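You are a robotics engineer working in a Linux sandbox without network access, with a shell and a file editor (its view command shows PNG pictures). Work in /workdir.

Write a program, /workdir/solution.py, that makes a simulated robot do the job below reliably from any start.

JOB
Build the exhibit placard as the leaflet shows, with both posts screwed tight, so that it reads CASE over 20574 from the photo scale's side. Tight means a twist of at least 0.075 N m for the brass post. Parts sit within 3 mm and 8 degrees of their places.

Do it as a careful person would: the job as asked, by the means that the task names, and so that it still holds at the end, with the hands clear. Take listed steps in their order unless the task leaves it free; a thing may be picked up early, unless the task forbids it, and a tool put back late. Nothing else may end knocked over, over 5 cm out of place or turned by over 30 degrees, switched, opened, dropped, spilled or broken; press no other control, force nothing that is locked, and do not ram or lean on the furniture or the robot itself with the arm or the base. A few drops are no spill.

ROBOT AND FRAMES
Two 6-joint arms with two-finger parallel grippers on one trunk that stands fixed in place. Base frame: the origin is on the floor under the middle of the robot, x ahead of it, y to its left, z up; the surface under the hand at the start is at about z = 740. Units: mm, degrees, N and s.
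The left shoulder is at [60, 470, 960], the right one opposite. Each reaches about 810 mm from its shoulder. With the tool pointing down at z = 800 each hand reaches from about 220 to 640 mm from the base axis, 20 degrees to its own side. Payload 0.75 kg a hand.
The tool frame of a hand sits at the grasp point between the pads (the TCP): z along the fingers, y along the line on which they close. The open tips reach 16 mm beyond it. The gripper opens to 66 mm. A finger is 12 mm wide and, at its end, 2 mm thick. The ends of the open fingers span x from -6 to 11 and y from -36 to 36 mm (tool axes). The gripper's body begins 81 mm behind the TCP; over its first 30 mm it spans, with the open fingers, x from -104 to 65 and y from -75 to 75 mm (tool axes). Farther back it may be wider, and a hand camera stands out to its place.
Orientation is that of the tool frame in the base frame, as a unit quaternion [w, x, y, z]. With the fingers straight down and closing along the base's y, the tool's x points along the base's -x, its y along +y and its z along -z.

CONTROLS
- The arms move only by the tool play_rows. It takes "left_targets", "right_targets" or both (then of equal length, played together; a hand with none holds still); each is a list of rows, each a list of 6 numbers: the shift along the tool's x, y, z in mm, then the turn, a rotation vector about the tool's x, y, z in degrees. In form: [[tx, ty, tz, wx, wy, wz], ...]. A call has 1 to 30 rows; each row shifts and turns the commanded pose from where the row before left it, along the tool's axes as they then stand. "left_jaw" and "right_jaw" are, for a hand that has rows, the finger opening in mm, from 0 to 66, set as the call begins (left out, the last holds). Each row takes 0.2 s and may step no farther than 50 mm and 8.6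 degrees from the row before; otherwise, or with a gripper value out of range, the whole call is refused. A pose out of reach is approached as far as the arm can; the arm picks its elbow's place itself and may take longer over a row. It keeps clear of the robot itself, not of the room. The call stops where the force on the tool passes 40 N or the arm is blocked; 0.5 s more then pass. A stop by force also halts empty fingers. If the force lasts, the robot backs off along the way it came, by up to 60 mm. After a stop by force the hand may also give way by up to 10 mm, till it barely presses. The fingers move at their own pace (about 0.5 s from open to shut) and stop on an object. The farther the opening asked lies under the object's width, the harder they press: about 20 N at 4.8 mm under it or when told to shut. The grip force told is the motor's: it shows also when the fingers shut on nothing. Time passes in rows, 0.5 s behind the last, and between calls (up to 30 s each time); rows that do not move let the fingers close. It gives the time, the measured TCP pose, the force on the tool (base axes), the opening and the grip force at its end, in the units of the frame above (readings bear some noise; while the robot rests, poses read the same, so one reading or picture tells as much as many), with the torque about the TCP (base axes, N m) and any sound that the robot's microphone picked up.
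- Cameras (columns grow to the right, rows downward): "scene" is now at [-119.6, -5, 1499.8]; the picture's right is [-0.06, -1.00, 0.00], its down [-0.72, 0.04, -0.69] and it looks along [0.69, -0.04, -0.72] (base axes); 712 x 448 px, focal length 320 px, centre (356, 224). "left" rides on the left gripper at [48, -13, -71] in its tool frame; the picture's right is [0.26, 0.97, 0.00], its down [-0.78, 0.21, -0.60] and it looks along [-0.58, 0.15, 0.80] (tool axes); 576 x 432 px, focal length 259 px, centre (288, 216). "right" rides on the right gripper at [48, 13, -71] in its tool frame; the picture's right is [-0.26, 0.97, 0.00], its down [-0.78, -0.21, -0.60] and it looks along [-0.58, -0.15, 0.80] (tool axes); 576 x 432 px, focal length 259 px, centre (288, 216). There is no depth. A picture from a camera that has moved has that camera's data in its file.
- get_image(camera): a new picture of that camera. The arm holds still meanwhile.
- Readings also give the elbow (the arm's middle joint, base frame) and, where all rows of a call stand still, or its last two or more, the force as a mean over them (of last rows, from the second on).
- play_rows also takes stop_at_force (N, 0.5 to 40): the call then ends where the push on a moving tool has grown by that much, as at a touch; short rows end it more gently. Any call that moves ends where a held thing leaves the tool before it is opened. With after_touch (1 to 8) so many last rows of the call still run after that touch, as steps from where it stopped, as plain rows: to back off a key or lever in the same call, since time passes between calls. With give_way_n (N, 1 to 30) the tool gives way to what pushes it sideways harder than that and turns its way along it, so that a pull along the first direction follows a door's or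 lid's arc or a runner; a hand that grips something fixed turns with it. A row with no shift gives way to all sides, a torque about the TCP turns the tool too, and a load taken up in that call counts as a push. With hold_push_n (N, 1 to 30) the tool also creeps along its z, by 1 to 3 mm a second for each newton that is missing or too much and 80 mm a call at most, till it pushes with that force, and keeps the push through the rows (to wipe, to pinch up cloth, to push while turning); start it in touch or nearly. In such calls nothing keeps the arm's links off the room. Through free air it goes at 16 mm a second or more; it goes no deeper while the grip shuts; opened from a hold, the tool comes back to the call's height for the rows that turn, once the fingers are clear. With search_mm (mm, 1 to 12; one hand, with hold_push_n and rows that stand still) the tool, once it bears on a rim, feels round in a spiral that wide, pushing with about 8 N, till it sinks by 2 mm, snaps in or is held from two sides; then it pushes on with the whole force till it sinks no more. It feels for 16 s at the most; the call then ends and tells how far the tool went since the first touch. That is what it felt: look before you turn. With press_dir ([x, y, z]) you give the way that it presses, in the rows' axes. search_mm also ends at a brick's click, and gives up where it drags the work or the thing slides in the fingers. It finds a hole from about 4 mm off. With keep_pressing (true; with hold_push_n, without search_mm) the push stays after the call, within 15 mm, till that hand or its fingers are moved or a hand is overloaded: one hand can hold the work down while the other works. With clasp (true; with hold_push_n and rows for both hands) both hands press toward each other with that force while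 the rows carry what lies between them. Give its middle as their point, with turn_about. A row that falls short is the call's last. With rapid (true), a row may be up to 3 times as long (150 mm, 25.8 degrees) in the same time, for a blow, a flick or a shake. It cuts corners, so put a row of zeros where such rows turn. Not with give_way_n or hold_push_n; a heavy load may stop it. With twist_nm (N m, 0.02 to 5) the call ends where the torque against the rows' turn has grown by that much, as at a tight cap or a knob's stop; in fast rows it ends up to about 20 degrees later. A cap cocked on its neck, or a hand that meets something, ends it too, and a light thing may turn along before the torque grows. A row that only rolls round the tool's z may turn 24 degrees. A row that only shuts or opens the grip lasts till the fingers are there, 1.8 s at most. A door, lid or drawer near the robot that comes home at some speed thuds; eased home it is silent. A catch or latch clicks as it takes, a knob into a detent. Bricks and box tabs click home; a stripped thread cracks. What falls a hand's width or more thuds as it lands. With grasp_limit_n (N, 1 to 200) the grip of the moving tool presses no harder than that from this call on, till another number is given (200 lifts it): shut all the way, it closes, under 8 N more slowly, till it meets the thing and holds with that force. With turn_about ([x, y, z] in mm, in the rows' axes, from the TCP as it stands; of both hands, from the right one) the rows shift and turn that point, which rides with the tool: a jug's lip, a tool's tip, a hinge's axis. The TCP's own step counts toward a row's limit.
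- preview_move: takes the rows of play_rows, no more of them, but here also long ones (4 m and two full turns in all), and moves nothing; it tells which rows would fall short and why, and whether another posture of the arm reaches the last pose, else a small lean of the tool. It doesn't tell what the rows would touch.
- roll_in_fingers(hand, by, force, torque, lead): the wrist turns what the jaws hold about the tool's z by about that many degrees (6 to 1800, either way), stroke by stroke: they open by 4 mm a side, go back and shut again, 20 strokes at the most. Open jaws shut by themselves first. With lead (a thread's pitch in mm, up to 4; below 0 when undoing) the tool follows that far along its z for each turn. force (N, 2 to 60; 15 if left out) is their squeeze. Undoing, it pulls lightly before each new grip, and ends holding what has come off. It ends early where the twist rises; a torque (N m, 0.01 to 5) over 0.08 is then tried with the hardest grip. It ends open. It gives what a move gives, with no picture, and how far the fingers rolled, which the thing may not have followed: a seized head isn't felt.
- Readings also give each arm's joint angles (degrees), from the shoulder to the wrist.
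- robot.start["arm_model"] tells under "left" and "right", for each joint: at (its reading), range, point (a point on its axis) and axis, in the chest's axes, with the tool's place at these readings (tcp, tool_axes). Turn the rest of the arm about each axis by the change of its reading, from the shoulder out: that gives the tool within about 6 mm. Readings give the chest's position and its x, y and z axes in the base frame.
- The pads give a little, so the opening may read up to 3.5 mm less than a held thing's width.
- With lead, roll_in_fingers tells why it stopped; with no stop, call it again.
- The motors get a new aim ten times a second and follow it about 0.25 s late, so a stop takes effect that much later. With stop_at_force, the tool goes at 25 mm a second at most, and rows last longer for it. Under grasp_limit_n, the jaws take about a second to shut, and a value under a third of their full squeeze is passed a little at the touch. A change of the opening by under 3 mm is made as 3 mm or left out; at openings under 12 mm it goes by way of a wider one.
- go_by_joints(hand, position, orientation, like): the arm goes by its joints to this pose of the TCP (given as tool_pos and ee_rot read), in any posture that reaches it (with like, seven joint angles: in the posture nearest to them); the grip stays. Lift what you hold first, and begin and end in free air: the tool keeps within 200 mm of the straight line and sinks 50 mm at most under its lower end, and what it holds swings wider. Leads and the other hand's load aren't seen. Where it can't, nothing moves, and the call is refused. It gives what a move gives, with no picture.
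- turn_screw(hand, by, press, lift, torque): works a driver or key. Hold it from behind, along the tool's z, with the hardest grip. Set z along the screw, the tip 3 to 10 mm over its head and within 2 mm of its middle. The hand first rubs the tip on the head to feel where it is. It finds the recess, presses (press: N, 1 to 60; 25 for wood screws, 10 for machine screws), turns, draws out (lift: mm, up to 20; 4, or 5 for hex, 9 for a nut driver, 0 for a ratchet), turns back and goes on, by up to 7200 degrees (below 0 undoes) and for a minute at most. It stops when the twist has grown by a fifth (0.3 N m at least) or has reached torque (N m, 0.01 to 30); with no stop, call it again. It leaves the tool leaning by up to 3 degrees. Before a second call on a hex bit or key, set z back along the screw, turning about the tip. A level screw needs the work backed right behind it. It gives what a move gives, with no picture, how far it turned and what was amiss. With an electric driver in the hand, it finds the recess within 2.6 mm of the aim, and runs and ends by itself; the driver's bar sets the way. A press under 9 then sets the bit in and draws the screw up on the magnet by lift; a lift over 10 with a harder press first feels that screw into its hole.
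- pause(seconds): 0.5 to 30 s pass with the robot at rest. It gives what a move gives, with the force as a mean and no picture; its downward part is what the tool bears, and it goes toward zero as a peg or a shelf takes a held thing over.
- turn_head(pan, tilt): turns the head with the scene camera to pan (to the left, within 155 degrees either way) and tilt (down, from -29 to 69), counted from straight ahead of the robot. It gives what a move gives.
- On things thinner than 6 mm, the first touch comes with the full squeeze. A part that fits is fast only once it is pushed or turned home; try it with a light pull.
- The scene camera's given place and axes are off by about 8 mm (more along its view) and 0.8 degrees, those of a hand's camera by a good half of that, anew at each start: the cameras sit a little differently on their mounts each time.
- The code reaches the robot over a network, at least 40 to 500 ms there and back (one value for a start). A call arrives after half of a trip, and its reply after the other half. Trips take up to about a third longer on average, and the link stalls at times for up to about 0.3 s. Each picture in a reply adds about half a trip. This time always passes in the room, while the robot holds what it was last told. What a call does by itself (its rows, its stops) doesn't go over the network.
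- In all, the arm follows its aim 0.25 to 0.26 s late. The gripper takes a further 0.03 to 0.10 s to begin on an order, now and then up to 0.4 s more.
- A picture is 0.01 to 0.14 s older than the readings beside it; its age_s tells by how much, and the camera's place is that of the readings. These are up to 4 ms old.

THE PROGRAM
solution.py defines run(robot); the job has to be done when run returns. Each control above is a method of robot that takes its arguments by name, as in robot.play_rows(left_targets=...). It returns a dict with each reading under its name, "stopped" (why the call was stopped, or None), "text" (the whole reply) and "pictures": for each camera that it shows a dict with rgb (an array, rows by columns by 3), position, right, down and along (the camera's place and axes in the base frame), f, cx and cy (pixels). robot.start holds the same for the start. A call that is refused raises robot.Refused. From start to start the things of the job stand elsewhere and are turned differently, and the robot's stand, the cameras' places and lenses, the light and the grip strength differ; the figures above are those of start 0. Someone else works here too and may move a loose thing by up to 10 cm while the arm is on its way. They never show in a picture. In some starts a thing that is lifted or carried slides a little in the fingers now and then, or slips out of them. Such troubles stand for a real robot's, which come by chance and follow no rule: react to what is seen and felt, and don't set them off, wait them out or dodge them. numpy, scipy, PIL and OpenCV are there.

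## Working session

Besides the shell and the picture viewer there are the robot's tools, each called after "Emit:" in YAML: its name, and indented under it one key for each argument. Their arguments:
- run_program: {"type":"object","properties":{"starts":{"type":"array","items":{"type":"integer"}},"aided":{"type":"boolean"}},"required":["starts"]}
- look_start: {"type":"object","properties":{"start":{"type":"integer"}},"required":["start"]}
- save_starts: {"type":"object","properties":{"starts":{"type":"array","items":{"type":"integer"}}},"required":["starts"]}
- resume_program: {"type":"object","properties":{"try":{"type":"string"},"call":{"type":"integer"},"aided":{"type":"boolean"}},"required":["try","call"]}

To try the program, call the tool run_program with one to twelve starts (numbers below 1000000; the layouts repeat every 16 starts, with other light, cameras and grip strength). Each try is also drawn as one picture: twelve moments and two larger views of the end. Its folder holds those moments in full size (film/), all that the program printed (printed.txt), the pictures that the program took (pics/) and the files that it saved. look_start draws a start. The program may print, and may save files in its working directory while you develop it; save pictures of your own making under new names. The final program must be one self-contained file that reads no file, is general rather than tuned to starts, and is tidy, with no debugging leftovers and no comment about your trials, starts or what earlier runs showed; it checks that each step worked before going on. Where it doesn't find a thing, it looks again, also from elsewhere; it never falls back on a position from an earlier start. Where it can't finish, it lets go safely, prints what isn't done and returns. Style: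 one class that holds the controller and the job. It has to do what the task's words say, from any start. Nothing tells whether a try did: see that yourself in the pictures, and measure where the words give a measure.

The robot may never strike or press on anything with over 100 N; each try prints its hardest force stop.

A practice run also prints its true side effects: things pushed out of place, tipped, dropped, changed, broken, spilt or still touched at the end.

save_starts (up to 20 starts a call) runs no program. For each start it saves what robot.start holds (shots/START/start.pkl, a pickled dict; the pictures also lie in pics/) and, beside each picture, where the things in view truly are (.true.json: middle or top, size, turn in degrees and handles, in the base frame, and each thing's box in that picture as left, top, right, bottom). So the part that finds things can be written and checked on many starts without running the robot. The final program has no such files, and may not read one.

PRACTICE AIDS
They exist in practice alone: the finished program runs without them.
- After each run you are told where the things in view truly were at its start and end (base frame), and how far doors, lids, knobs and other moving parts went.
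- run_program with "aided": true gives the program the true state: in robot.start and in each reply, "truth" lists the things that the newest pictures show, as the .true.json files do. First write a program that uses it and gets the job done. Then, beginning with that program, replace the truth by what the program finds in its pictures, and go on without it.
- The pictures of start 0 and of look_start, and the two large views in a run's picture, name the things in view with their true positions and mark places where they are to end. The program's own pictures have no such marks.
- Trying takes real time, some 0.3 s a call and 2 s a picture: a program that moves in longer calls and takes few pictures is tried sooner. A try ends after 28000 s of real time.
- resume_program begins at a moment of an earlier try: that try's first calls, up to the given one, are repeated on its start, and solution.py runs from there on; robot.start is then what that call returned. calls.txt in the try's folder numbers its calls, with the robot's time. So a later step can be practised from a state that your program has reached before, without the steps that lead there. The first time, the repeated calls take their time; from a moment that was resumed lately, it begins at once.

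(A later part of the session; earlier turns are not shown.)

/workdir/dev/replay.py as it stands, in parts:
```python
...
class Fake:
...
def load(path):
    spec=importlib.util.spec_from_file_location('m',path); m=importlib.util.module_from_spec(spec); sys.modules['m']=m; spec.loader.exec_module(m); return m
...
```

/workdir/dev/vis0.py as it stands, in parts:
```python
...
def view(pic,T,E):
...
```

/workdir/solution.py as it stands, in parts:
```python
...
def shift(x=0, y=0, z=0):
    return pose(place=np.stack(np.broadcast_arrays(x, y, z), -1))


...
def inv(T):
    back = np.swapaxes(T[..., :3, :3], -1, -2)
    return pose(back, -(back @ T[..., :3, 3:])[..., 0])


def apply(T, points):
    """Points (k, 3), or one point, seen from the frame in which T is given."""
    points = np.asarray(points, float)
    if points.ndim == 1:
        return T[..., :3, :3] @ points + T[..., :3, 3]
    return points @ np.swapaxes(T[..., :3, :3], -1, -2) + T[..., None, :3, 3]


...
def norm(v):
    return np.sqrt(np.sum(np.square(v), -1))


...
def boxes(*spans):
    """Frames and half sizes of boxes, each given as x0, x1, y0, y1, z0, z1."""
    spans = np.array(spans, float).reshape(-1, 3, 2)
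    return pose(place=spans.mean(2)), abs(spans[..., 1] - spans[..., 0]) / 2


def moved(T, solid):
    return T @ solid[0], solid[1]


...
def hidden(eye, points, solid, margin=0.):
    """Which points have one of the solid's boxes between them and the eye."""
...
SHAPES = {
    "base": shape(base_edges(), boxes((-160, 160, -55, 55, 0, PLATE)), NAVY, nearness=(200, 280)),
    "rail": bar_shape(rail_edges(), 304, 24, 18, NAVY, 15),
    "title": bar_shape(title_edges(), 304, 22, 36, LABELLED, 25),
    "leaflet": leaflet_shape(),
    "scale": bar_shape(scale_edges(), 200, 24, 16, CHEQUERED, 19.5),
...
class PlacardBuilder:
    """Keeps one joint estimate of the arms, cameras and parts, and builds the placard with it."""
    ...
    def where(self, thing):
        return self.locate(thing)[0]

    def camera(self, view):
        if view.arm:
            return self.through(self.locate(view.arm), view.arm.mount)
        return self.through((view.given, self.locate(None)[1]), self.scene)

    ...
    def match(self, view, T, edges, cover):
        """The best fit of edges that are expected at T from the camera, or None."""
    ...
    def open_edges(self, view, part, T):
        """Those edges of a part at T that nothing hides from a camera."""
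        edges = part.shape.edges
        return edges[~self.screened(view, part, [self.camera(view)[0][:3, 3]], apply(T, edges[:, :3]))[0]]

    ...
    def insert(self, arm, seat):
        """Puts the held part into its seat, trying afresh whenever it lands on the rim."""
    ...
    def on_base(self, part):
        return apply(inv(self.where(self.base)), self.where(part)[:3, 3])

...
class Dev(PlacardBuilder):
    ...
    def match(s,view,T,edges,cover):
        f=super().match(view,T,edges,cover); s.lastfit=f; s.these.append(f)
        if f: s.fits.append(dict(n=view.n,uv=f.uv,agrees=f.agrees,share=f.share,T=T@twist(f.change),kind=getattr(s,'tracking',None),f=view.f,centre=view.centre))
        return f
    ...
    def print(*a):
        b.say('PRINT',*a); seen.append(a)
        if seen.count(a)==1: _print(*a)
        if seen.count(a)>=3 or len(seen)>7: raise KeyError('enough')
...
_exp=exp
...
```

View /workdir/v/a.png

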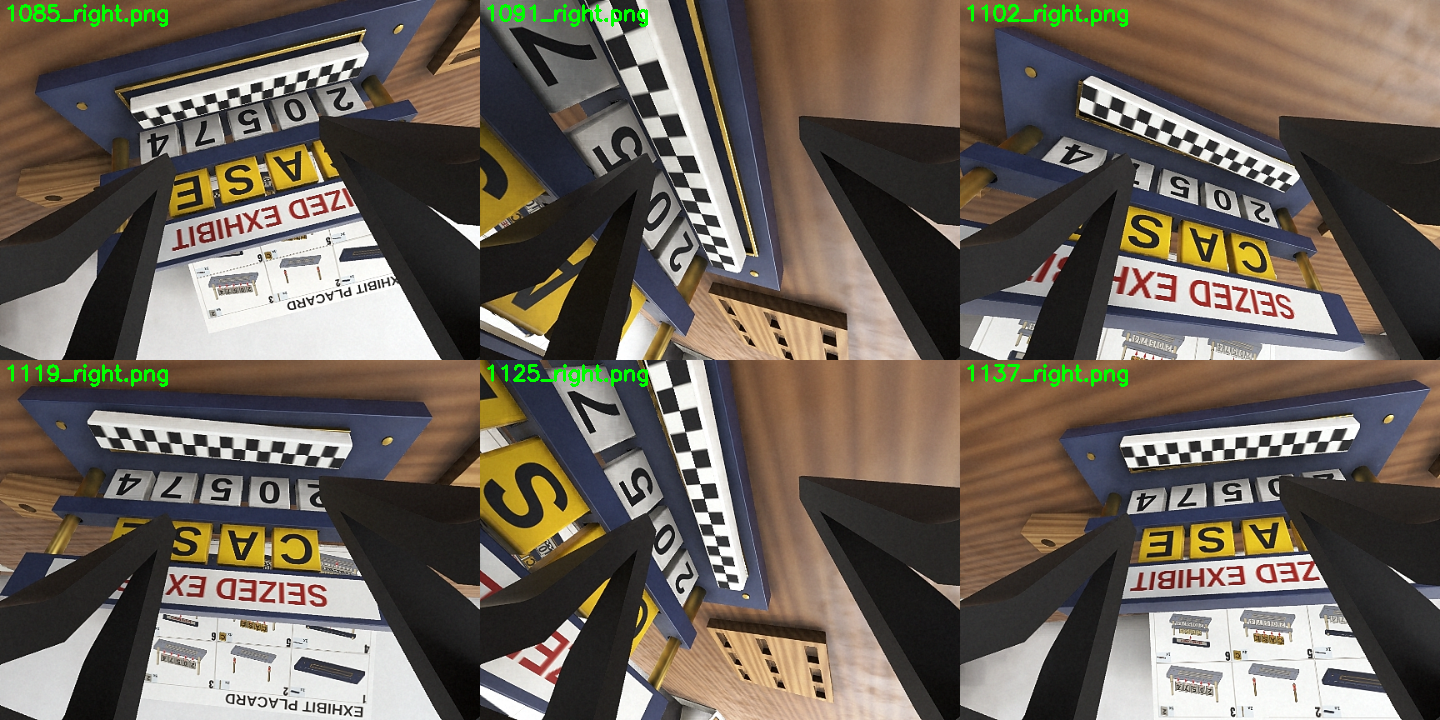

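```bash
cd /workdir && cat > dev/roll.py <<'E'
import sys,pickle,numpy as np; sys.path.insert(0,'/workdir/dev'); import replay
np.set_printoptions(precision=1,suppress=True,linewidth=200)
for src,n,run in (('038_start77',830,'043_start77'),('038_start33',836,'044_start33'),('038_start67',747,'045_start67'),('038_start239',1016,'046_start239')):
    m=replay.load('/workdir/runs/%s/solution.py'%run); st=pickle.load(open('/workdir/dev/states/state_%s_%d.pkl'%(src,n),'rb'))
    start,log=pickle.load(open('/workdir/runs/%s/log.pkl'%run,'rb'))
    def init(s,r):
        s.__dict__.update(st); s.robot=r; s.troubles=m.Setback,ValueError,r.Refused
        for p in s.parts:
            p.shape=m.BARE_POST if p.shape=='BARE' else m.SHAPES[p.kind]
            for k in ('tucks','rejections'): p.__dict__.setdefault(k,0)
    m.PlacardBuilder.__init__=init; m._print=lambda *a:None
    track=m.Dev.track
    def hook(s,view,part,*a,**k):
        if part.kind=='scale' and view.arm and not hasattr(part.parent,'hand') and m.norm(s.on_base(part)-[0,-29,24])<15:
            seat=s.where(s.base)@m.shift(0,-29,24); cam=s.camera(view)[0]; T=m.inv(cam)@seat; E=s.open_edges(view,part,seat); out=[]; keep=s.rng; s.rng=np.random.default_rng(1)
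            bars=m.moved(s.where(s.base),m.boxes((-105,105,-45,-42,24,30),(-105,105,-16,-13,24,30),(-105,-102,-45,-13,24,30),(102,105,-45,-13,24,30)))
            for e in (E,E[~m.hidden(cam[:3,3],m.apply(seat,E[:,:3]),bars)],E[E[:,2]>7]):
                f=m.PlacardBuilder.match(s,view,T,e,np.diag([1.5,1.5,1.5,6,1,.6])**2+.1*np.eye(6)); out.append('%s %.2f'%(f.change[1:4],f.share) if f else '-')
            s.rng=keep; tr=[(t['centre'][2],t['tilt']) for c in s.robot.log[-2:] for t in c[2].get('truth',[]) if t['name']=='photo scale'][-1:]
            print(run,len(s.robot.log),tr,*['%-26s'%o for o in out],flush=True)
        return track(s,view,part,*a,**k)
    m.Dev.track=hook
    try: m._exp(m.Dev(replay.Fake(start,log,10**6)))
    except (replay.Stop,KeyError): pass
E
timeout 500 python3 dev/roll.py
```

```text
043_start77 15 [(772.0, 0)] [-0.57 -0.73 -5.14] 0.97   [-1.05 -0.64 -1.46] 0.97   [-1.12 -0.61 -1.35] 0.97  
043_start77 17 [(772.0, 0)] [-3.44 -1.09 -5.5 ] 0.96   [-3.51 -0.95 -0.91] 0.97   [-3.52 -0.94 -0.78] 0.98  
043_start77 19 [(772.0, 0)] [-1.55 -1.01 -3.52] 0.97   [-1.7  -0.85  0.11] 0.95   [-1.7  -0.85  0.13] 0.96  
043_start77 33 [(772.0, 0)] [-2.21 -0.35 -2.29] 0.96   [-1.2  -0.68  0.49] 0.97   [-1.23 -0.66  0.41] 0.97  
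043_start77 35 [(772.0, 0)] [-1.31 -0.37  0.72] 0.98   [-1.3  -0.38  0.71] 0.98   [-1.31 -0.37  0.71] 0.98  
043_start77 37 [(772.0, 0)] [-1.33 -0.66 -2.09] 0.97   [-1.44 -0.6  -1.07] 0.95   [-1.46 -0.58 -1.01] 0.96  
044_start33 14 [(772.0, 0)] [-1.31 -1.05  1.72] 0.94   [-1.12 -1.26  0.5 ] 0.96   [-1.15 -1.23  0.55] 0.96  
044_start33 16 [(772.0, 0)] [-2.23 -0.6  -0.3 ] 0.96   [-1.21 -1.12  0.46] 0.98   [-1.23 -1.11  0.4 ] 0.99  
044_start33 18 [(772.0, 0)] [-2.14 -1.84 -2.94] 0.99   [-2.15 -1.85 -0.65] 1.00   [-2.18 -1.83 -0.62] 1.00  
044_start33 32 [(772.0, 0)] [-0.37 -1.71 -2.8 ] 0.96   [-0.75 -1.47 -0.  ] 0.97   [-0.86 -1.39  0.51] 0.95  
044_start33 34 [(772.0, 0)] [-1.71 -0.52 -1.23] 0.89   [-0.95 -0.93  0.45] 0.97   [-1.03 -0.83  0.42] 0.97  
044_start33 36 [(772.0, 0)] [-1.58 -1.07 -2.43] 0.99   [-1.63 -0.93 -1.18] 0.99   [-1.66 -0.91 -1.32] 1.00  
045_start67 169 [(775.0, 16)] [1.52 2.58 7.5 ] 0.83      [ 2.99  2.29 13.38] 0.98   [ 2.98  2.29 13.3 ] 0.99  
045_start67 171 [(775.0, 16)] [ 1.92  2.66 11.69] 1.00   [ 1.9   2.65 11.6 ] 0.99   [ 1.94  2.64 11.71] 0.99  
045_start67 173 [(775.0, 16)] [ 1.59  2.03 -6.21] 0.80   [1.8  2.45 8.11] 0.99      [1.8  2.45 8.11] 0.99     
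045_start67 188 [(772.0, 0)] [-1.41 -0.67 -3.62] 0.98   [-1.58 -0.51 -0.17] 0.98   [-1.61 -0.47  0.03] 0.98  
045_start67 190 [(772.0, 0)] [-1.51 -0.54 -6.4 ] 0.97   [-1.76 -0.29  0.09] 0.98   [-1.8  -0.27  0.16] 0.98  
045_start67 192 [(772.0, 0)] [-1.69 -0.19 -4.91] 0.96   [-1.98 -0.02 -0.03] 0.96   [-1.97 -0.02 -0.02] 0.96  
045_start67 207 [(772.0, 0)] [-1.38 -0.68 -5.41] 0.99   [-1.72 -0.39 -0.23] 0.98   [-1.75 -0.37 -0.2 ] 0.99  
045_start67 209 [(772.0, 0)] [-2.65 -0.89  2.25] 0.98   [-3.2  -0.72  0.31] 0.99   [-3.24 -0.68  0.27] 0.99  
045_start67 211 [(772.0, 0)] [-1.85 -0.34 -7.46] 0.96   [-2.34  0.06  0.54] 0.98   [-2.31  0.04  0.54] 0.98  
046_start239 15 [(777.0, 0)] [-6.36  3.94  8.85] 0.93   [-7.07  4.07  5.66] 0.97   [-7.14  4.08  5.37] 0.97  
046_start239 17 [(777.0, 0)] [-6.48  4.05  7.87] 0.97   [-7.31  4.01  3.6 ] 0.96   [-7.31  4.01  3.59] 0.96  
046_start239 34 [(777.0, 0)] [-7.86  3.43 -9.81] 0.85   [-7.93  4.53  3.82] 0.95   [-7.94  4.53  3.76] 0.96  
046_start239 36 [(777.0, 0)] [-7.43  4.15 -4.83] 0.91   [-7.86  4.35 -0.  ] 0.94   [-7.86  4.35  0.03] 0.94  
046_start239 50 [(777.0, 0)] [-7.73  3.97 -6.23] 0.92   [-8.05  4.49  2.27] 0.97   [-8.09  4.53  2.38] 0.97  
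046_start239 52 [(777.0, 0)] [-6.11  4.09 10.5 ] 0.92   [-7.05  4.25  6.3 ] 0.96   [-7.06  4.22  6.17] 0.96  
```

```bash
cd /workdir && ls src dev | head -100 && wc -l src/*.py && cat src/d_state.py
```

```text
dev:
a3.py
base1.py
base2.py
body.pkl
body.py
body2.py
body3.py
body4.py
brief.sh
build.py
calls.py
cmdq.py
col.py
crop.py
devlib.py
disc.py
disc2.py
disc3.py
e1.py
e10.py
e11.py
e12.py
e13.py
e14.py
e15.py
e16.py
e17.py
e2.py
e3.py
e4.py
e5.py
e6.py
e7.py
e8.py
e9.py
ends.py
fing0.py
fing1.py
fits1.pkl
fits2.pkl
fric.py
gl.py
kin.pkl
kin1.py
kin2.py
kin3.py
lay.py
lf.py
none.py
offdrop.py
offplan.py
path.py
pecks.py
plain_028.py
plain_037.py
prof.py
rect.py
rectfit.py
replay.py
roll.py
sagfit.py
sagfit2.py
sheet.py
show.py
slide.py
sol.py
st130.pkl
st131.pkl
states
sub.py
t1.py
t2.py
t3.py
tk.py
util.py
verify.py
vis0.py
xlib.py

src:
a_head.py
b_parts.py
c_pictures.py
d_state.py
e_motion.py
f_travel.py
f_u_survey.py
g_plan.py
h_handle.py
j_steps.py
   290 src/a_head.py
   192 src/b_parts.py
   181 src/c_pictures.py
   431 src/d_state.py
    80 src/e_motion.py
   122 src/f_travel.py
   114 src/f_u_survey.py
   183 src/g_plan.py
   221 src/h_handle.py
   410 src/j_steps.py
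  2224 total
# ---------------------------------------------------------------- the controller and the job

Setback = RuntimeError


class PlacardBuilder:
    """Keeps one joint estimate of the arms, cameras and parts, and builds the placard with it."""

    def __init__(self, robot):
        self.robot, self.reading = robot, robot.start
        self.troubles = Setback, ValueError, robot.Refused
        self.rng = np.random.default_rng(0)
        self.cover = np.zeros((0, 0))
        self.links, self.arms = [], {}
        self.stand, self.unseen, self.kits, self.area, self.upset = boxes(), boxes(), KITS, WORK_AREA, False
        self.scene = self.new_link(np.eye(4), [5, 5, 9, .6, .6, .6])
        for hand in HANDS:
            shoulder = shift(*np.round(self.reading["chest position"]) + [60, 470 * SIDE[hand], 0])
            tool = self.read_tool(hand)
            given = inv(tool) @ self.given_camera(self.reading["pictures"][hand])
            self.arms[hand] = Record(
                hand=hand, shoulder=shoulder, command=tool, synced=False, held=None, misses=[],
                q=inverse(inv(shoulder) @ tool), trim=np.zeros(6), way=np.zeros(6), gap=OPEN, force=np.zeros(3),
                stand=self.new_link(shift(z=-4) @ shoulder, [4, 4, 4, .6, .6, .6]),
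                zero=self.new_link(np.zeros(6), [.8, .8, .8, 2.6, 2.2, 2.2]),
                play=self.new_link(np.eye(4), [.8, .8, .8, .25, .25, .25]),
                mount=self.new_link(given, [3.5, 3.5, 7, .45, .45, .45]))
        self.parts = [Record(kind=kind, shape=SHAPES[kind], parent=None, link=self.new_link(np.eye(4), np.zeros(6)),
                             found=False, measured=False, placed=False, astray=False, marks=0, looks=0,
                             failures=0, rejections=0, tucks=0, turned=0, twist=0)
                      for kind in SHAPES for _ in range(COUNTS.get(kind, 1))]
        self.base = self.parts[0]

    # ------------------------------------------------------------ the estimate

    def new_link(self, value, sigmas):
        """Adds six unknowns to the estimate: a pose, or the zero errors of an arm's joints."""
        first = len(self.cover)
        link = Record(value=value, slot=slice(first, first + 6), sigmas=np.array(sigmas, float))
        self.cover = np.pad(self.cover, (0, 6))
        self.cover[link.slot, link.slot] = np.diag(link.sigmas ** 2)
        self.links.append(link)
        return link

    def loosen(self, link, sigmas, keep=1.):
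        """Makes a link less certain; `keep` is the share of its old error that remains."""
        self.cover[link.slot] *= keep
        self.cover[:, link.slot] *= keep
        self.cover[link.slot, link.slot] += np.diag(np.square(sigmas)) if np.ndim(sigmas) == 1 else sigmas

    def through(self, start, link):
        """Extends a pose, with its slopes in the unknowns, by one link."""
        T, slopes = start[0] @ link.value, start[1].copy()
        slopes[:, link.slot] += adjoint(T)
        return T, slopes

    def locate(self, thing):
        """The world pose of an arm's tool, a part or the world (None), with its slopes."""
        if thing is None:
            return np.eye(4), np.zeros((6, len(self.cover)))
        if not hasattr(thing, "hand"):
            return self.through(self.locate(thing.parent), thing.link)
        stand, slopes = self.through(self.locate(None), thing.stand)
        q = thing.q + thing.zero.value
        tool = stand @ forward(q)
        slopes[:, thing.zero.slot] = adjoint(tool) @ joint_slopes(q)
        return self.through((tool, slopes), thing.play)

    def where(self, thing):
        return self.locate(thing)[0]

    def camera(self, view):
        if view.arm:
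            return self.through(self.locate(view.arm), view.arm.mount)
        return self.through((view.given, self.locate(None)[1]), self.scene)

    @staticmethod
    def relative(frame, thing):
        """A located thing's pose from a located frame, with the slopes of a twist of the thing."""
        return inv(frame[0]) @ thing[0], adjoint(inv(thing[0])) @ (thing[1] - frame[1])

    def learn(self, slopes, weight, pull, floor):
        """Takes in a measured twist, given by its normal equations, with `floor` as its least covariance."""
        spread = self.cover @ slopes.T
        gain = spread @ np.linalg.inv(np.eye(6) + weight @ (slopes @ spread + floor))
        change = gain @ pull
        self.cover -= gain @ weight @ spread.T
        self.cover = (self.cover + self.cover.T) / 2
        for link in self.links:
            step = change[link.slot]
            link.value = link.value + step if link.value.ndim == 1 else link.value @ twist(step)

    def attach(self, part, parent, T, sigmas):
        """From now on the part rides with `parent`, at about T from it."""
        part.parent, part.link.value = parent, T
        self.loosen(part.link, sigmas, keep=0)

    def levelled(self, part, sigmas):
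        """The covariance of a part for errors given in the world's axes."""
        carry = np.kron(np.eye(2), self.where(part)[:3, :3].T) * sigmas
        return carry @ carry.T

    def stand_at(self, part, T, sigmas):
        """From now on the part stands by itself, at about T."""
        self.attach(part, None, T, np.zeros(6))
        self.loosen(part.link, self.levelled(part, sigmas))

    def reframe(self, part, T):
        """Moves a part's frame by a turn that leaves its outline the same."""
        carry, slot = adjoint(inv(T)), part.link.slot
        self.cover[slot] = carry @ self.cover[slot]
        self.cover[:, slot] = self.cover[:, slot] @ carry.T
        part.link.value = part.link.value @ T

    def every(self, kind):
        return [part for part in self.parts if part.kind == kind]

    # ------------------------------------------------------------ readings

    def read_tool(self, hand):
        w, x, y, z = self.reading[hand + "_ee_rot"]
        return pose(Rotation.from_quat([x, y, z, w]).as_matrix(), self.reading[hand + "_tool_pos"])

    @staticmethod
    def given_camera(picture):
        axes = np.array([picture["right"], picture["down"], picture["along"]]).T
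        return pose(Rotation.from_matrix(axes).as_matrix(), picture["position"])

    def read_joints(self, arm):
        """The joint angles that fit both the rounded joint readings and the tool reading."""
        flip = -SIDE[arm.hand]
        q = np.delete(self.reading[arm.hand + "_joint angles"], 2) * [flip, 1, 1, flip, 1, flip]
        slopes, miss = joint_slopes(q), untwist(inv(arm.shoulder @ forward(q)) @ self.read_tool(arm.hand))
        return q + np.linalg.solve(slopes.T @ slopes + 2.5 * np.eye(6), slopes.T @ miss)

    def note_joints(self, arm):
        """Takes in the readings. What was known of the joints' play fades as they move or take load."""
        q, force = self.read_joints(arm), np.array(self.reading[arm.hand + "_force"])
        keep = np.exp(-norm(q - arm.q) / 40 - max(norm(force - arm.force) - 3, 0) / 80)
        arm.play.value = twist(keep * untwist(arm.play.value))
        self.loosen(arm.play, arm.play.sigmas * np.sqrt(1 - keep ** 2), keep)
        for link in (arm.stand, arm.zero):
            self.loosen(link, link.sigmas * .02 * np.sqrt(1 - keep))
        arm.q, arm.force = q, force

    def call(self, control, **arguments):
        self.reading = getattr(self.robot, control)(**arguments)
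        for hand, arm in self.arms.items():
            self.note_joints(arm)
            arm.gap = self.reading[hand + "_finger_gap"]
        return self.reading

    # ------------------------------------------------------------ seeing

    def picture(self, arm=None):
        """A new picture from that arm's camera, or from the scene camera."""
        name = arm.hand if arm else "scene"
        picture = self.robot.get_image(camera=name)["pictures"][name]
        view = Record(arm=arm, image=np.asarray(picture["rgb"], np.float32), f=picture["f"], maps={},
                      centre=np.array([picture["cx"], picture["cy"]]) - .5, given=self.given_camera(picture),
                      blur=1.1 if arm else .7)
        view.free = np.pad(np.ones(np.array(view.image.shape[:2]) - 8, bool), 4)
        if arm:
            view.inside = view.free.copy()
            view.free &= finger_mask(view, arm.mount.value, arm.gap)
            arm.view = view
        return view

    def arm_solid(self, arm):
        """Boxes round an arm's gripper and forearm as it stands."""
        elbow = arm.stand.value @ link_frames(arm.q + arm.zero.value)[2]
        return joined([moved(self.where(arm), gripper_boxes(arm.hand, arm.gap)), moved(elbow, FOREARM_BOX)])

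    def part_solids(self, but=()):
        return joined(moved(self.where(part), part.shape.solid) for part in self.parts
                      if part.found and not any(part is other for other in but))

    def screened(self, view, part, eyes, points):
        """For each eye, which points of a part lie behind another part or the other arm."""
        holder = [other for other in self.parts if other.found and (other is part.parent or other.kind == "block")]
        screens = joined([self.part_solids(but=[part] + holder)]
                         + [self.arm_solid(arm) for arm in self.arms.values() if arm is not view.arm])
        seat = joined([moved(self.where(other), other.shape.solid) for other in holder if other is not part]
                      + [self.stand])
        return [hidden(eye, points, screens, 1.5) | hidden(eye, points, seat, -.3) for eye in eyes]

    def match(self, view, T, edges, cover):
        """The best fit of edges that are expected at T from the camera, or None."""
        points, _, normals, shown = project(view, T, edges)
        if shown.sum() < 12:
            return None
        slopes = edge_slopes(view, T, points[shown], normals[shown])
        doubt = np.sqrt(np.percentile(np.einsum("ni,ij,nj->n", slopes, cover, slopes), 85))
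        fits = [fit_edges(view, T, edges, cover, np.zeros(6), (6, 4, 3, 2))]
        if doubt > 2 or not fits[0] or fits[0].share < .7:
            starts = search(view, T, edges, cover, self.rng, 3000 if doubt > 8 else 800)
            fits += [fit_edges(view, T, edges, cover, start, (4, 3, 2, 2)) for start in starts[[0, 3, 9]]]
        fits = [fit for fit in fits if fit and fit.count >= 12]
        most = max([fit.count for fit in fits], default=1)
        return max(fits, key=lambda fit: fit.share + .3 * fit.count / most - .004 * fit.surprise, default=None)

    def open_edges(self, view, part, T):
        """Those edges of a part at T that nothing hides from a camera."""
        edges = part.shape.edges
        return edges[~self.screened(view, part, [self.camera(view)[0][:3, 3]], apply(T, edges[:, :3]))[0]]

    def track(self, view, part, need=.55, stray=None, within=None):
        """Measures a part in a picture. True if it is there, False if not, None if out of sight.

        `stray` is the covariance of a sudden shift that the part may have had since it was last seen,
        and `within` that of where it lies in this picture, if that is known.
        """
        T, slopes = self.relative(self.camera(view), self.locate(part))
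        edges = self.open_edges(view, part, self.where(part))
        if project(view, T, edges)[3].sum() < 20:
            return None
        sight = np.r_[inv(T)[:3, 3], 0, 0, 0] * part.shape.depth_doubt
        nod = np.r_[0, 0, 0, unit(np.cross(Z, sight[:3]))] * (5 if part.kind == "post" else 0)
        floor = (np.diag([.15, .15, .15, .1, .1, .1]) ** 2 * max(1, norm(T[:3, 3]) / 200) ** 2
                 + np.outer(sight, sight) + np.outer(nod, nod))
        cover = floor + (slopes @ self.cover @ slopes.T if within is None else within)
        fit = self.match(view, T, edges, cover)
        if part.kind == "post" and part.parent is None and tilt(self.where(part)) > 70:
            need -= .12     # The shaded underside of a lying post hardly shows.
        if fit and (fit.share < need or fit.surprise > 45):
            fit = None
        if stray is not None and (not fit or fit.share < .9):
            wide = self.match(view, T, edges, cover + stray)
            if wide and wide.count >= 34 and wide.share > (fit.share + .07 + 3 / wide.count if fit else need + .15):
                self.loosen(part.link, stray)
                fit = wide
        if fit:
            # The hand that holds the title sees it end on, and can't tell how it lies lengthwise.
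            blind = 20 * bool(view.arm and view.arm is part.parent and part.kind == "title")
            self.learn(slopes, fit.weight, fit.pull, floor + np.diag([blind, 0, 0, 0, 0, 0]) ** 2)
            if part.kind in TILES and view.arm:
                self.read_marks(view, part, T @ twist(fit.change))
            clear = fit.share > .72 and fit.count > .3 * len(part.shape.edges)
            part.measured |= bool(view.arm and within is None and clear)
        return bool(fit)

    def relocate(self, view, part, need=.5):
        """Tracks a part that may have been nudged."""
        return self.track(view, part, need, self.levelled(part, NUDGED))

    def lengthwise(self, view, part, shifts):
        """How well a long part fits a picture at some shifts along its length, in which its sides look alike."""
        back, leeway = inv(self.camera(view)[0]), np.diag([3, 1, 1, 1, .5, .5]) ** 2
        return np.array([fit_score(view, back @ T, self.open_edges(view, part, T), leeway)
                         for T in self.where(part) @ shift(shifts)])

    def has_slid(self, view, part):
        """Whether a long part fits a picture better farther along its length."""
        if part.kind not in BARS and part is not self.base:
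            return False
        shifts = np.arange(-112, 113, 4)
        scores = self.lengthwise(view, part, shifts)
        return scores[abs(shifts) > 10].max() > max(scores[abs(shifts) < 10].max(), 0) + 12

    def find_fingers(self, arm):
        """Finds the camera's true place on the gripper from the outline of the fingers."""
        view = self.picture(arm)
        view.free = view.inside
        T, slopes = self.relative(self.camera(view), self.locate(arm))
        fit = self.match(view, T, finger_edges(arm.gap), slopes @ self.cover @ slopes.T + .01 * np.eye(6))
        found = fit is not None and fit.share > .7
        if found:
            self.learn(slopes, fit.weight, fit.pull, .05 ** 2 * np.eye(6))
        return found

    def workable(self, points):
        return ((points[:, :2] > self.area[0]) & (points[:, :2] < self.area[1])).all(1)

    def discover(self, view, open_pixels, shape, rests, tumbled=False, count=16000):
        """The pose at which a picture best bears out a shape on pixels of its colour, and how well it does.

        The shape lies on the table in one of the rests, or if `tumbled` askew on or against other things.
        """
        camera, draw = self.camera(view)[0], self.rng
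        standing = joined([DESK] + [moved(self.where(part), part.shape.solid) for part in self.parts
                                    if part.found and part.parent is None and part.kind != "block"])
        (frames, halves), screens = shape.solid, joined([standing, self.kits])
        boxed = np.arange(40) % len(frames)
        inner = frames[boxed] @ shift(*(draw.permuted(np.linspace([-.85] * 3, .85, 40), axis=0) * halves[boxed]).T)
        inner, edges, length = inner[:, :3, 3], some_edges(shape.edges, draw), abs(inner[:, 0, 3]).max()

        def colour_merit(poses):
            filled = look_up(open_pixels, pixels(view, apply(inv(camera) @ poses, inner))).mean(1)
            filled *= self.workable(poses[:, :3, 3])
            if tumbled and shape is BARE_POST:
                # Seen end on, a post would fit any spot of brass.
                filled *= abs((unit(camera[:3, 3] - poses[:, :3, 3]) * poses[:, :3, 2]).sum(1)) < .75
            k = filled > .2
            filled[k] *= ((clearance(poses[k, None] @ frames, halves, standing, 0.) > -6)
                          & ~hidden(camera[:3, 3], apply(poses[k], inner.mean(0)) + 12 * Z, screens))
            return np.minimum(filled / shape.fill, .8 + .2 * filled)

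        rays = (np.argwhere(open_pixels)[:, ::-1] - view.centre) / view.f @ camera[:3, :2].T + camera[:3, 2]
        rays /= np.minimum(rays[:, 2:], -.05)
        rays = rays[self.workable(camera[:3, 3] + rays * (TABLE + 30 - camera[2, 3]))]
        if len(rays) < 12:
            return None, 0
        poses = turn(Z, draw.uniform(0, 360, count)) @ draw.choice(rests, count)
        if tumbled:
            lean = turn(Z, draw.uniform(0, 360, count)) @ turn(X, draw.uniform(0, 1, count) ** 2 * 50)
            poses = shift(z=draw.uniform(0, 1, count) ** 2 * 90) @ lean @ poses
        shown = (poses @ shift(*draw.choice(inner, count).T))[:, :3, 3]
        spots = camera[:3, 3] + draw.choice(rays, count) * (TABLE + shown[:, 2:] - camera[2, 3])
        poses = shift(*(spots - shown).T[:2], TABLE) @ poses
        poses = poses[colour_merit(poses) > .45][:2500, None]
        if not len(poses):
            return None, 0
        rounds = ((9, 1, 100), (7, 1, 50), (7, .7, 30), (5, .5, 16), (5, .4, 8), (3, .25, 4))
        for spread, scatter, kept in [*np.repeat(rounds, 1 + 2 * tumbled, 0), (3, 0, 1)]:
            flat = poses.reshape(-1, 4, 4)
            merit = edge_support(view, inv(camera) @ flat, edges, int(spread)) * colour_merit(flat)
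            merit = merit.reshape(len(poses), -1)
            best = poses[np.arange(len(poses)), merit.argmax(1)][np.argsort(-merit.max(1))[:int(kept)], None]
            size = (len(best), max(12, 400 // int(kept)))
            x, y, spin, slide, near, pitch, roll = draw.normal(size=(7, *size)) * draw.uniform(.1, 1, size) * scatter
            spin = spin * 600 / (norm(halves).max() + 10) + 180 * (draw.random(size) < .15)
            middle = apply(best, inner.mean(0))
            jolt = shift(7 * x, 7 * y) @ turn(Z, spin)
            if tumbled:
                nearer = unit(camera[:3, 3] - middle) * near[..., None] * 15
                jolt = pose(place=nearer) @ jolt @ turn(X, 12 * roll) @ turn(Y, 12 * pitch)
            jolted = pose(place=middle) @ jolt @ pose(place=-middle) @ best
            poses = np.concatenate([best, jolted @ shift(slide * length * .7 * (shape is not BARE_POST))], 1)
        return best[0, 0], merit.max()

    def best_guess(self, view, open_pixels, missing):
        """Where a picture shows one of some like parts, or a pair of them: shape, pose and whether tumbled."""
        kind = missing[0].kind
        usual, loose = (POST_PAIR if kind == "post" and missing[1:] else SHAPES[kind],
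                        BARE_POST if kind == "post" else SHAPES[kind])
        ways = [(usual, usual.rests[:1], False), (loose, loose.rests[1:], False), (loose, loose.rests, True)]
        ways = ways[:1 if not self.upset or len(loose.rests) == 1 else 3 if view.arm else 2]
        poses, merits = zip(*[self.discover(view, open_pixels, *way) for way in ways])
        best = np.argmax(np.array(merits) - [0, .03, .09][:len(ways)])
        return ways[best][0], poses[best] if merits[best] > .45 else None, ways[best][2]

    def find_missing(self, view):
        """Looks in a picture for the parts whose places aren't known."""
        back = inv(self.camera(view)[0])
        spots = pixels(view, apply(back, np.stack(grid(*np.linspace(*self.area, 40).T, [TABLE]), -1)))
        spots = spots[look_up(view.free, spots)]
        for kind, usual in SHAPES.items() if len(spots) > 20 else ():
            missing = [part for part in self.every(kind) if not part.found]
            if not missing or view.arm and kind in SCENERY:
                continue
            # What fell may lie on the base or the block; otherwise just the things of a like colour are left out.
            known = [moved(self.where(other), other.shape.solid) for other in self.parts if other.found and (
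                other.kind not in ("base", "block") if self.upset and view.arm
                else other.shape.edges[0, 12] == usual.edges[0, 12])]
            taken = joined(known + [self.arm_solid(arm) for arm in self.arms.values() if arm is not view.arm])
            open_pixels = coloured(view, usual.colour, np.median(look_up(view.image, spots), 0))
            open_pixels &= view.free & ~shadow(view, moved(back, taken))
            for _ in range(len(missing) + 2):
                shape, T, tumbled = self.best_guess(view, open_pixels, missing)
                if T is None:
                    break
                for part, x in zip(missing, (-PAIR, PAIR) if shape is POST_PAIR else [0]):
                    part.shape = usual if shape is POST_PAIR else shape
                    self.adopt(view, part, T @ shift(x), tumbled)
                missing = [part for part in missing if not part.found]
                if not missing:
                    break
                open_pixels &= ~shadow(view, moved(back @ T, shape.solid))

    def adopt(self, view, part, T, tumbled):
        """Takes a discovered pose as a part's, if the part's edges fit there."""
        block, eye = self.every("block")[0], self.camera(view)[0][:3, 3]
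        on_block = block.found and (abs(apply(inv(self.where(block)), T[:3, 3])[:2]) < (85, 75)).all()
        if part.kind in TILES and on_block and not tumbled:
            T = shift(*(eye - T[:3, 3]) * (7 if tilt(T) < 30 else 16) / (eye[2] - T[2, 3])) @ T
        lean = 20 if tumbled else 2 if part.kind == "post" else .1
        height = 20 if tumbled else 1.5 if on_block else .2
        part.measured, part.marks, part.looks, part.astray = False, 0, int(bool(view.arm)), self.upset
        self.stand_at(part, T, [30, 30, height, lean, lean, 15])
        sight = np.r_[apply(inv(T), eye), 0, 0, 0] * .05
        within = self.levelled(part, [4, 4, 2, 1, 1, 4]) + tumbled * (np.outer(sight, sight) + 12 * np.eye(6))
        part.found = bool(self.track(view, part, .7 if view.arm else .5, within=within))
        if part is self.base and part.found and not self.upset:
            self.kits, self.area = moved(shift(y=T[1, 3]), KITS), WORK_AREA + [0, T[1, 3]]

    def weigh_bar(self, view, bar):
        """Adds what a bar's slots, sockets or squares tell of which way up it lies, and rights its frame."""
        centre, back = bar.shape.solid[0][0], inv(self.camera(view)[0])
        flip, leeway = centre @ turn(X, 180) @ inv(centre), np.diag([3, 1, 1, 1, .5, .5]) ** 2
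        for sign, T in ((1, self.where(bar)), (-1, self.where(bar) @ flip)):
            edges = self.open_edges(view, bar, T)
            bar.marks += sign * fit_score(view, back @ T, edges[edges[:, 12] == DARK], leeway)
        if bar.marks < 0:
            self.reframe(bar, flip)
            bar.marks = -bar.marks

    def read_marks(self, view, tile, T):
        """Adds what a picture tells of a tile's glyph, for each way round that the tile may be."""
        glyphs, eye = TEXT[tile.kind], self.camera(view)[0][:3, 3]
        tile.marks = tile.marks + np.zeros((len(glyphs), len(FLIPS)))
        across, down = np.meshgrid(np.arange(-15.5, 16) / 24, np.arange(-15.5, 16) / 24)
        for (k, flip), (middle, right, up, size) in itertools.product(enumerate(FLIPS), MARKS):
            points = apply(T @ flip, middle + size * (across[..., None] * right - down[..., None] * up))
            core, sight = points[5:27:3, 5:27:3].reshape(-1, 3), apply(T @ flip, middle)
            facing = -unit(sight) @ (T @ flip)[:3, :3] @ np.cross(right, up)
            weight = min((facing * size * view.f / norm(sight) - 7) / 10, 1)
            if weight <= 0 or facing < .2 or not look_up(view.free, pixels(view, core)).all():
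                continue
            if self.screened(view, tile, [eye], apply(self.camera(view)[0], core))[0].any():
                continue
            grey = np.log(sample(view.image, pixels(view, points))[..., :2].mean(-1) + 10)
            likeness = np.array([cv2.matchTemplate(grey, glyph_image(glyph), cv2.TM_CCOEFF_NORMED).max()
                                 for glyph in glyphs])
            contrast = np.ptp(np.percentile(grey[5:-5, 7:-7], (8, 92)))
            if likeness.max() > .55 and contrast > .3:
                tile.marks[:, k] += weight * (likeness - .45)
            elif contrast < .5:
                tile.marks[:, k] -= .4 * weight

    def read_row(self, kind):
        """Gives each tile of a kind its place in the text, the flip that rights it, and how sure those are."""
        tiles = self.every(kind)
        marks = np.array([tile.marks + np.zeros((len(tiles), len(FLIPS))) for tile in tiles])
        marks[[not tile.astray for tile in tiles], :, 2:] = -9
        orders = np.array(list(itertools.permutations(range(len(tiles)))))
        totals = marks.max(2)[np.arange(len(tiles)), orders].sum(1)
        for i, (tile, place) in enumerate(zip(tiles, orders[totals.argmax()])):
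            second, first = np.sort(marks[i, place])[-2:]
            tile.place, tile.flip = place, marks[i, place].argmax()
            tile.sureness = min(first - second, totals.max() - totals[orders[:, i] != place].max(), first + .1)
        return sorted(tiles, key=lambda tile: tile.place)
```

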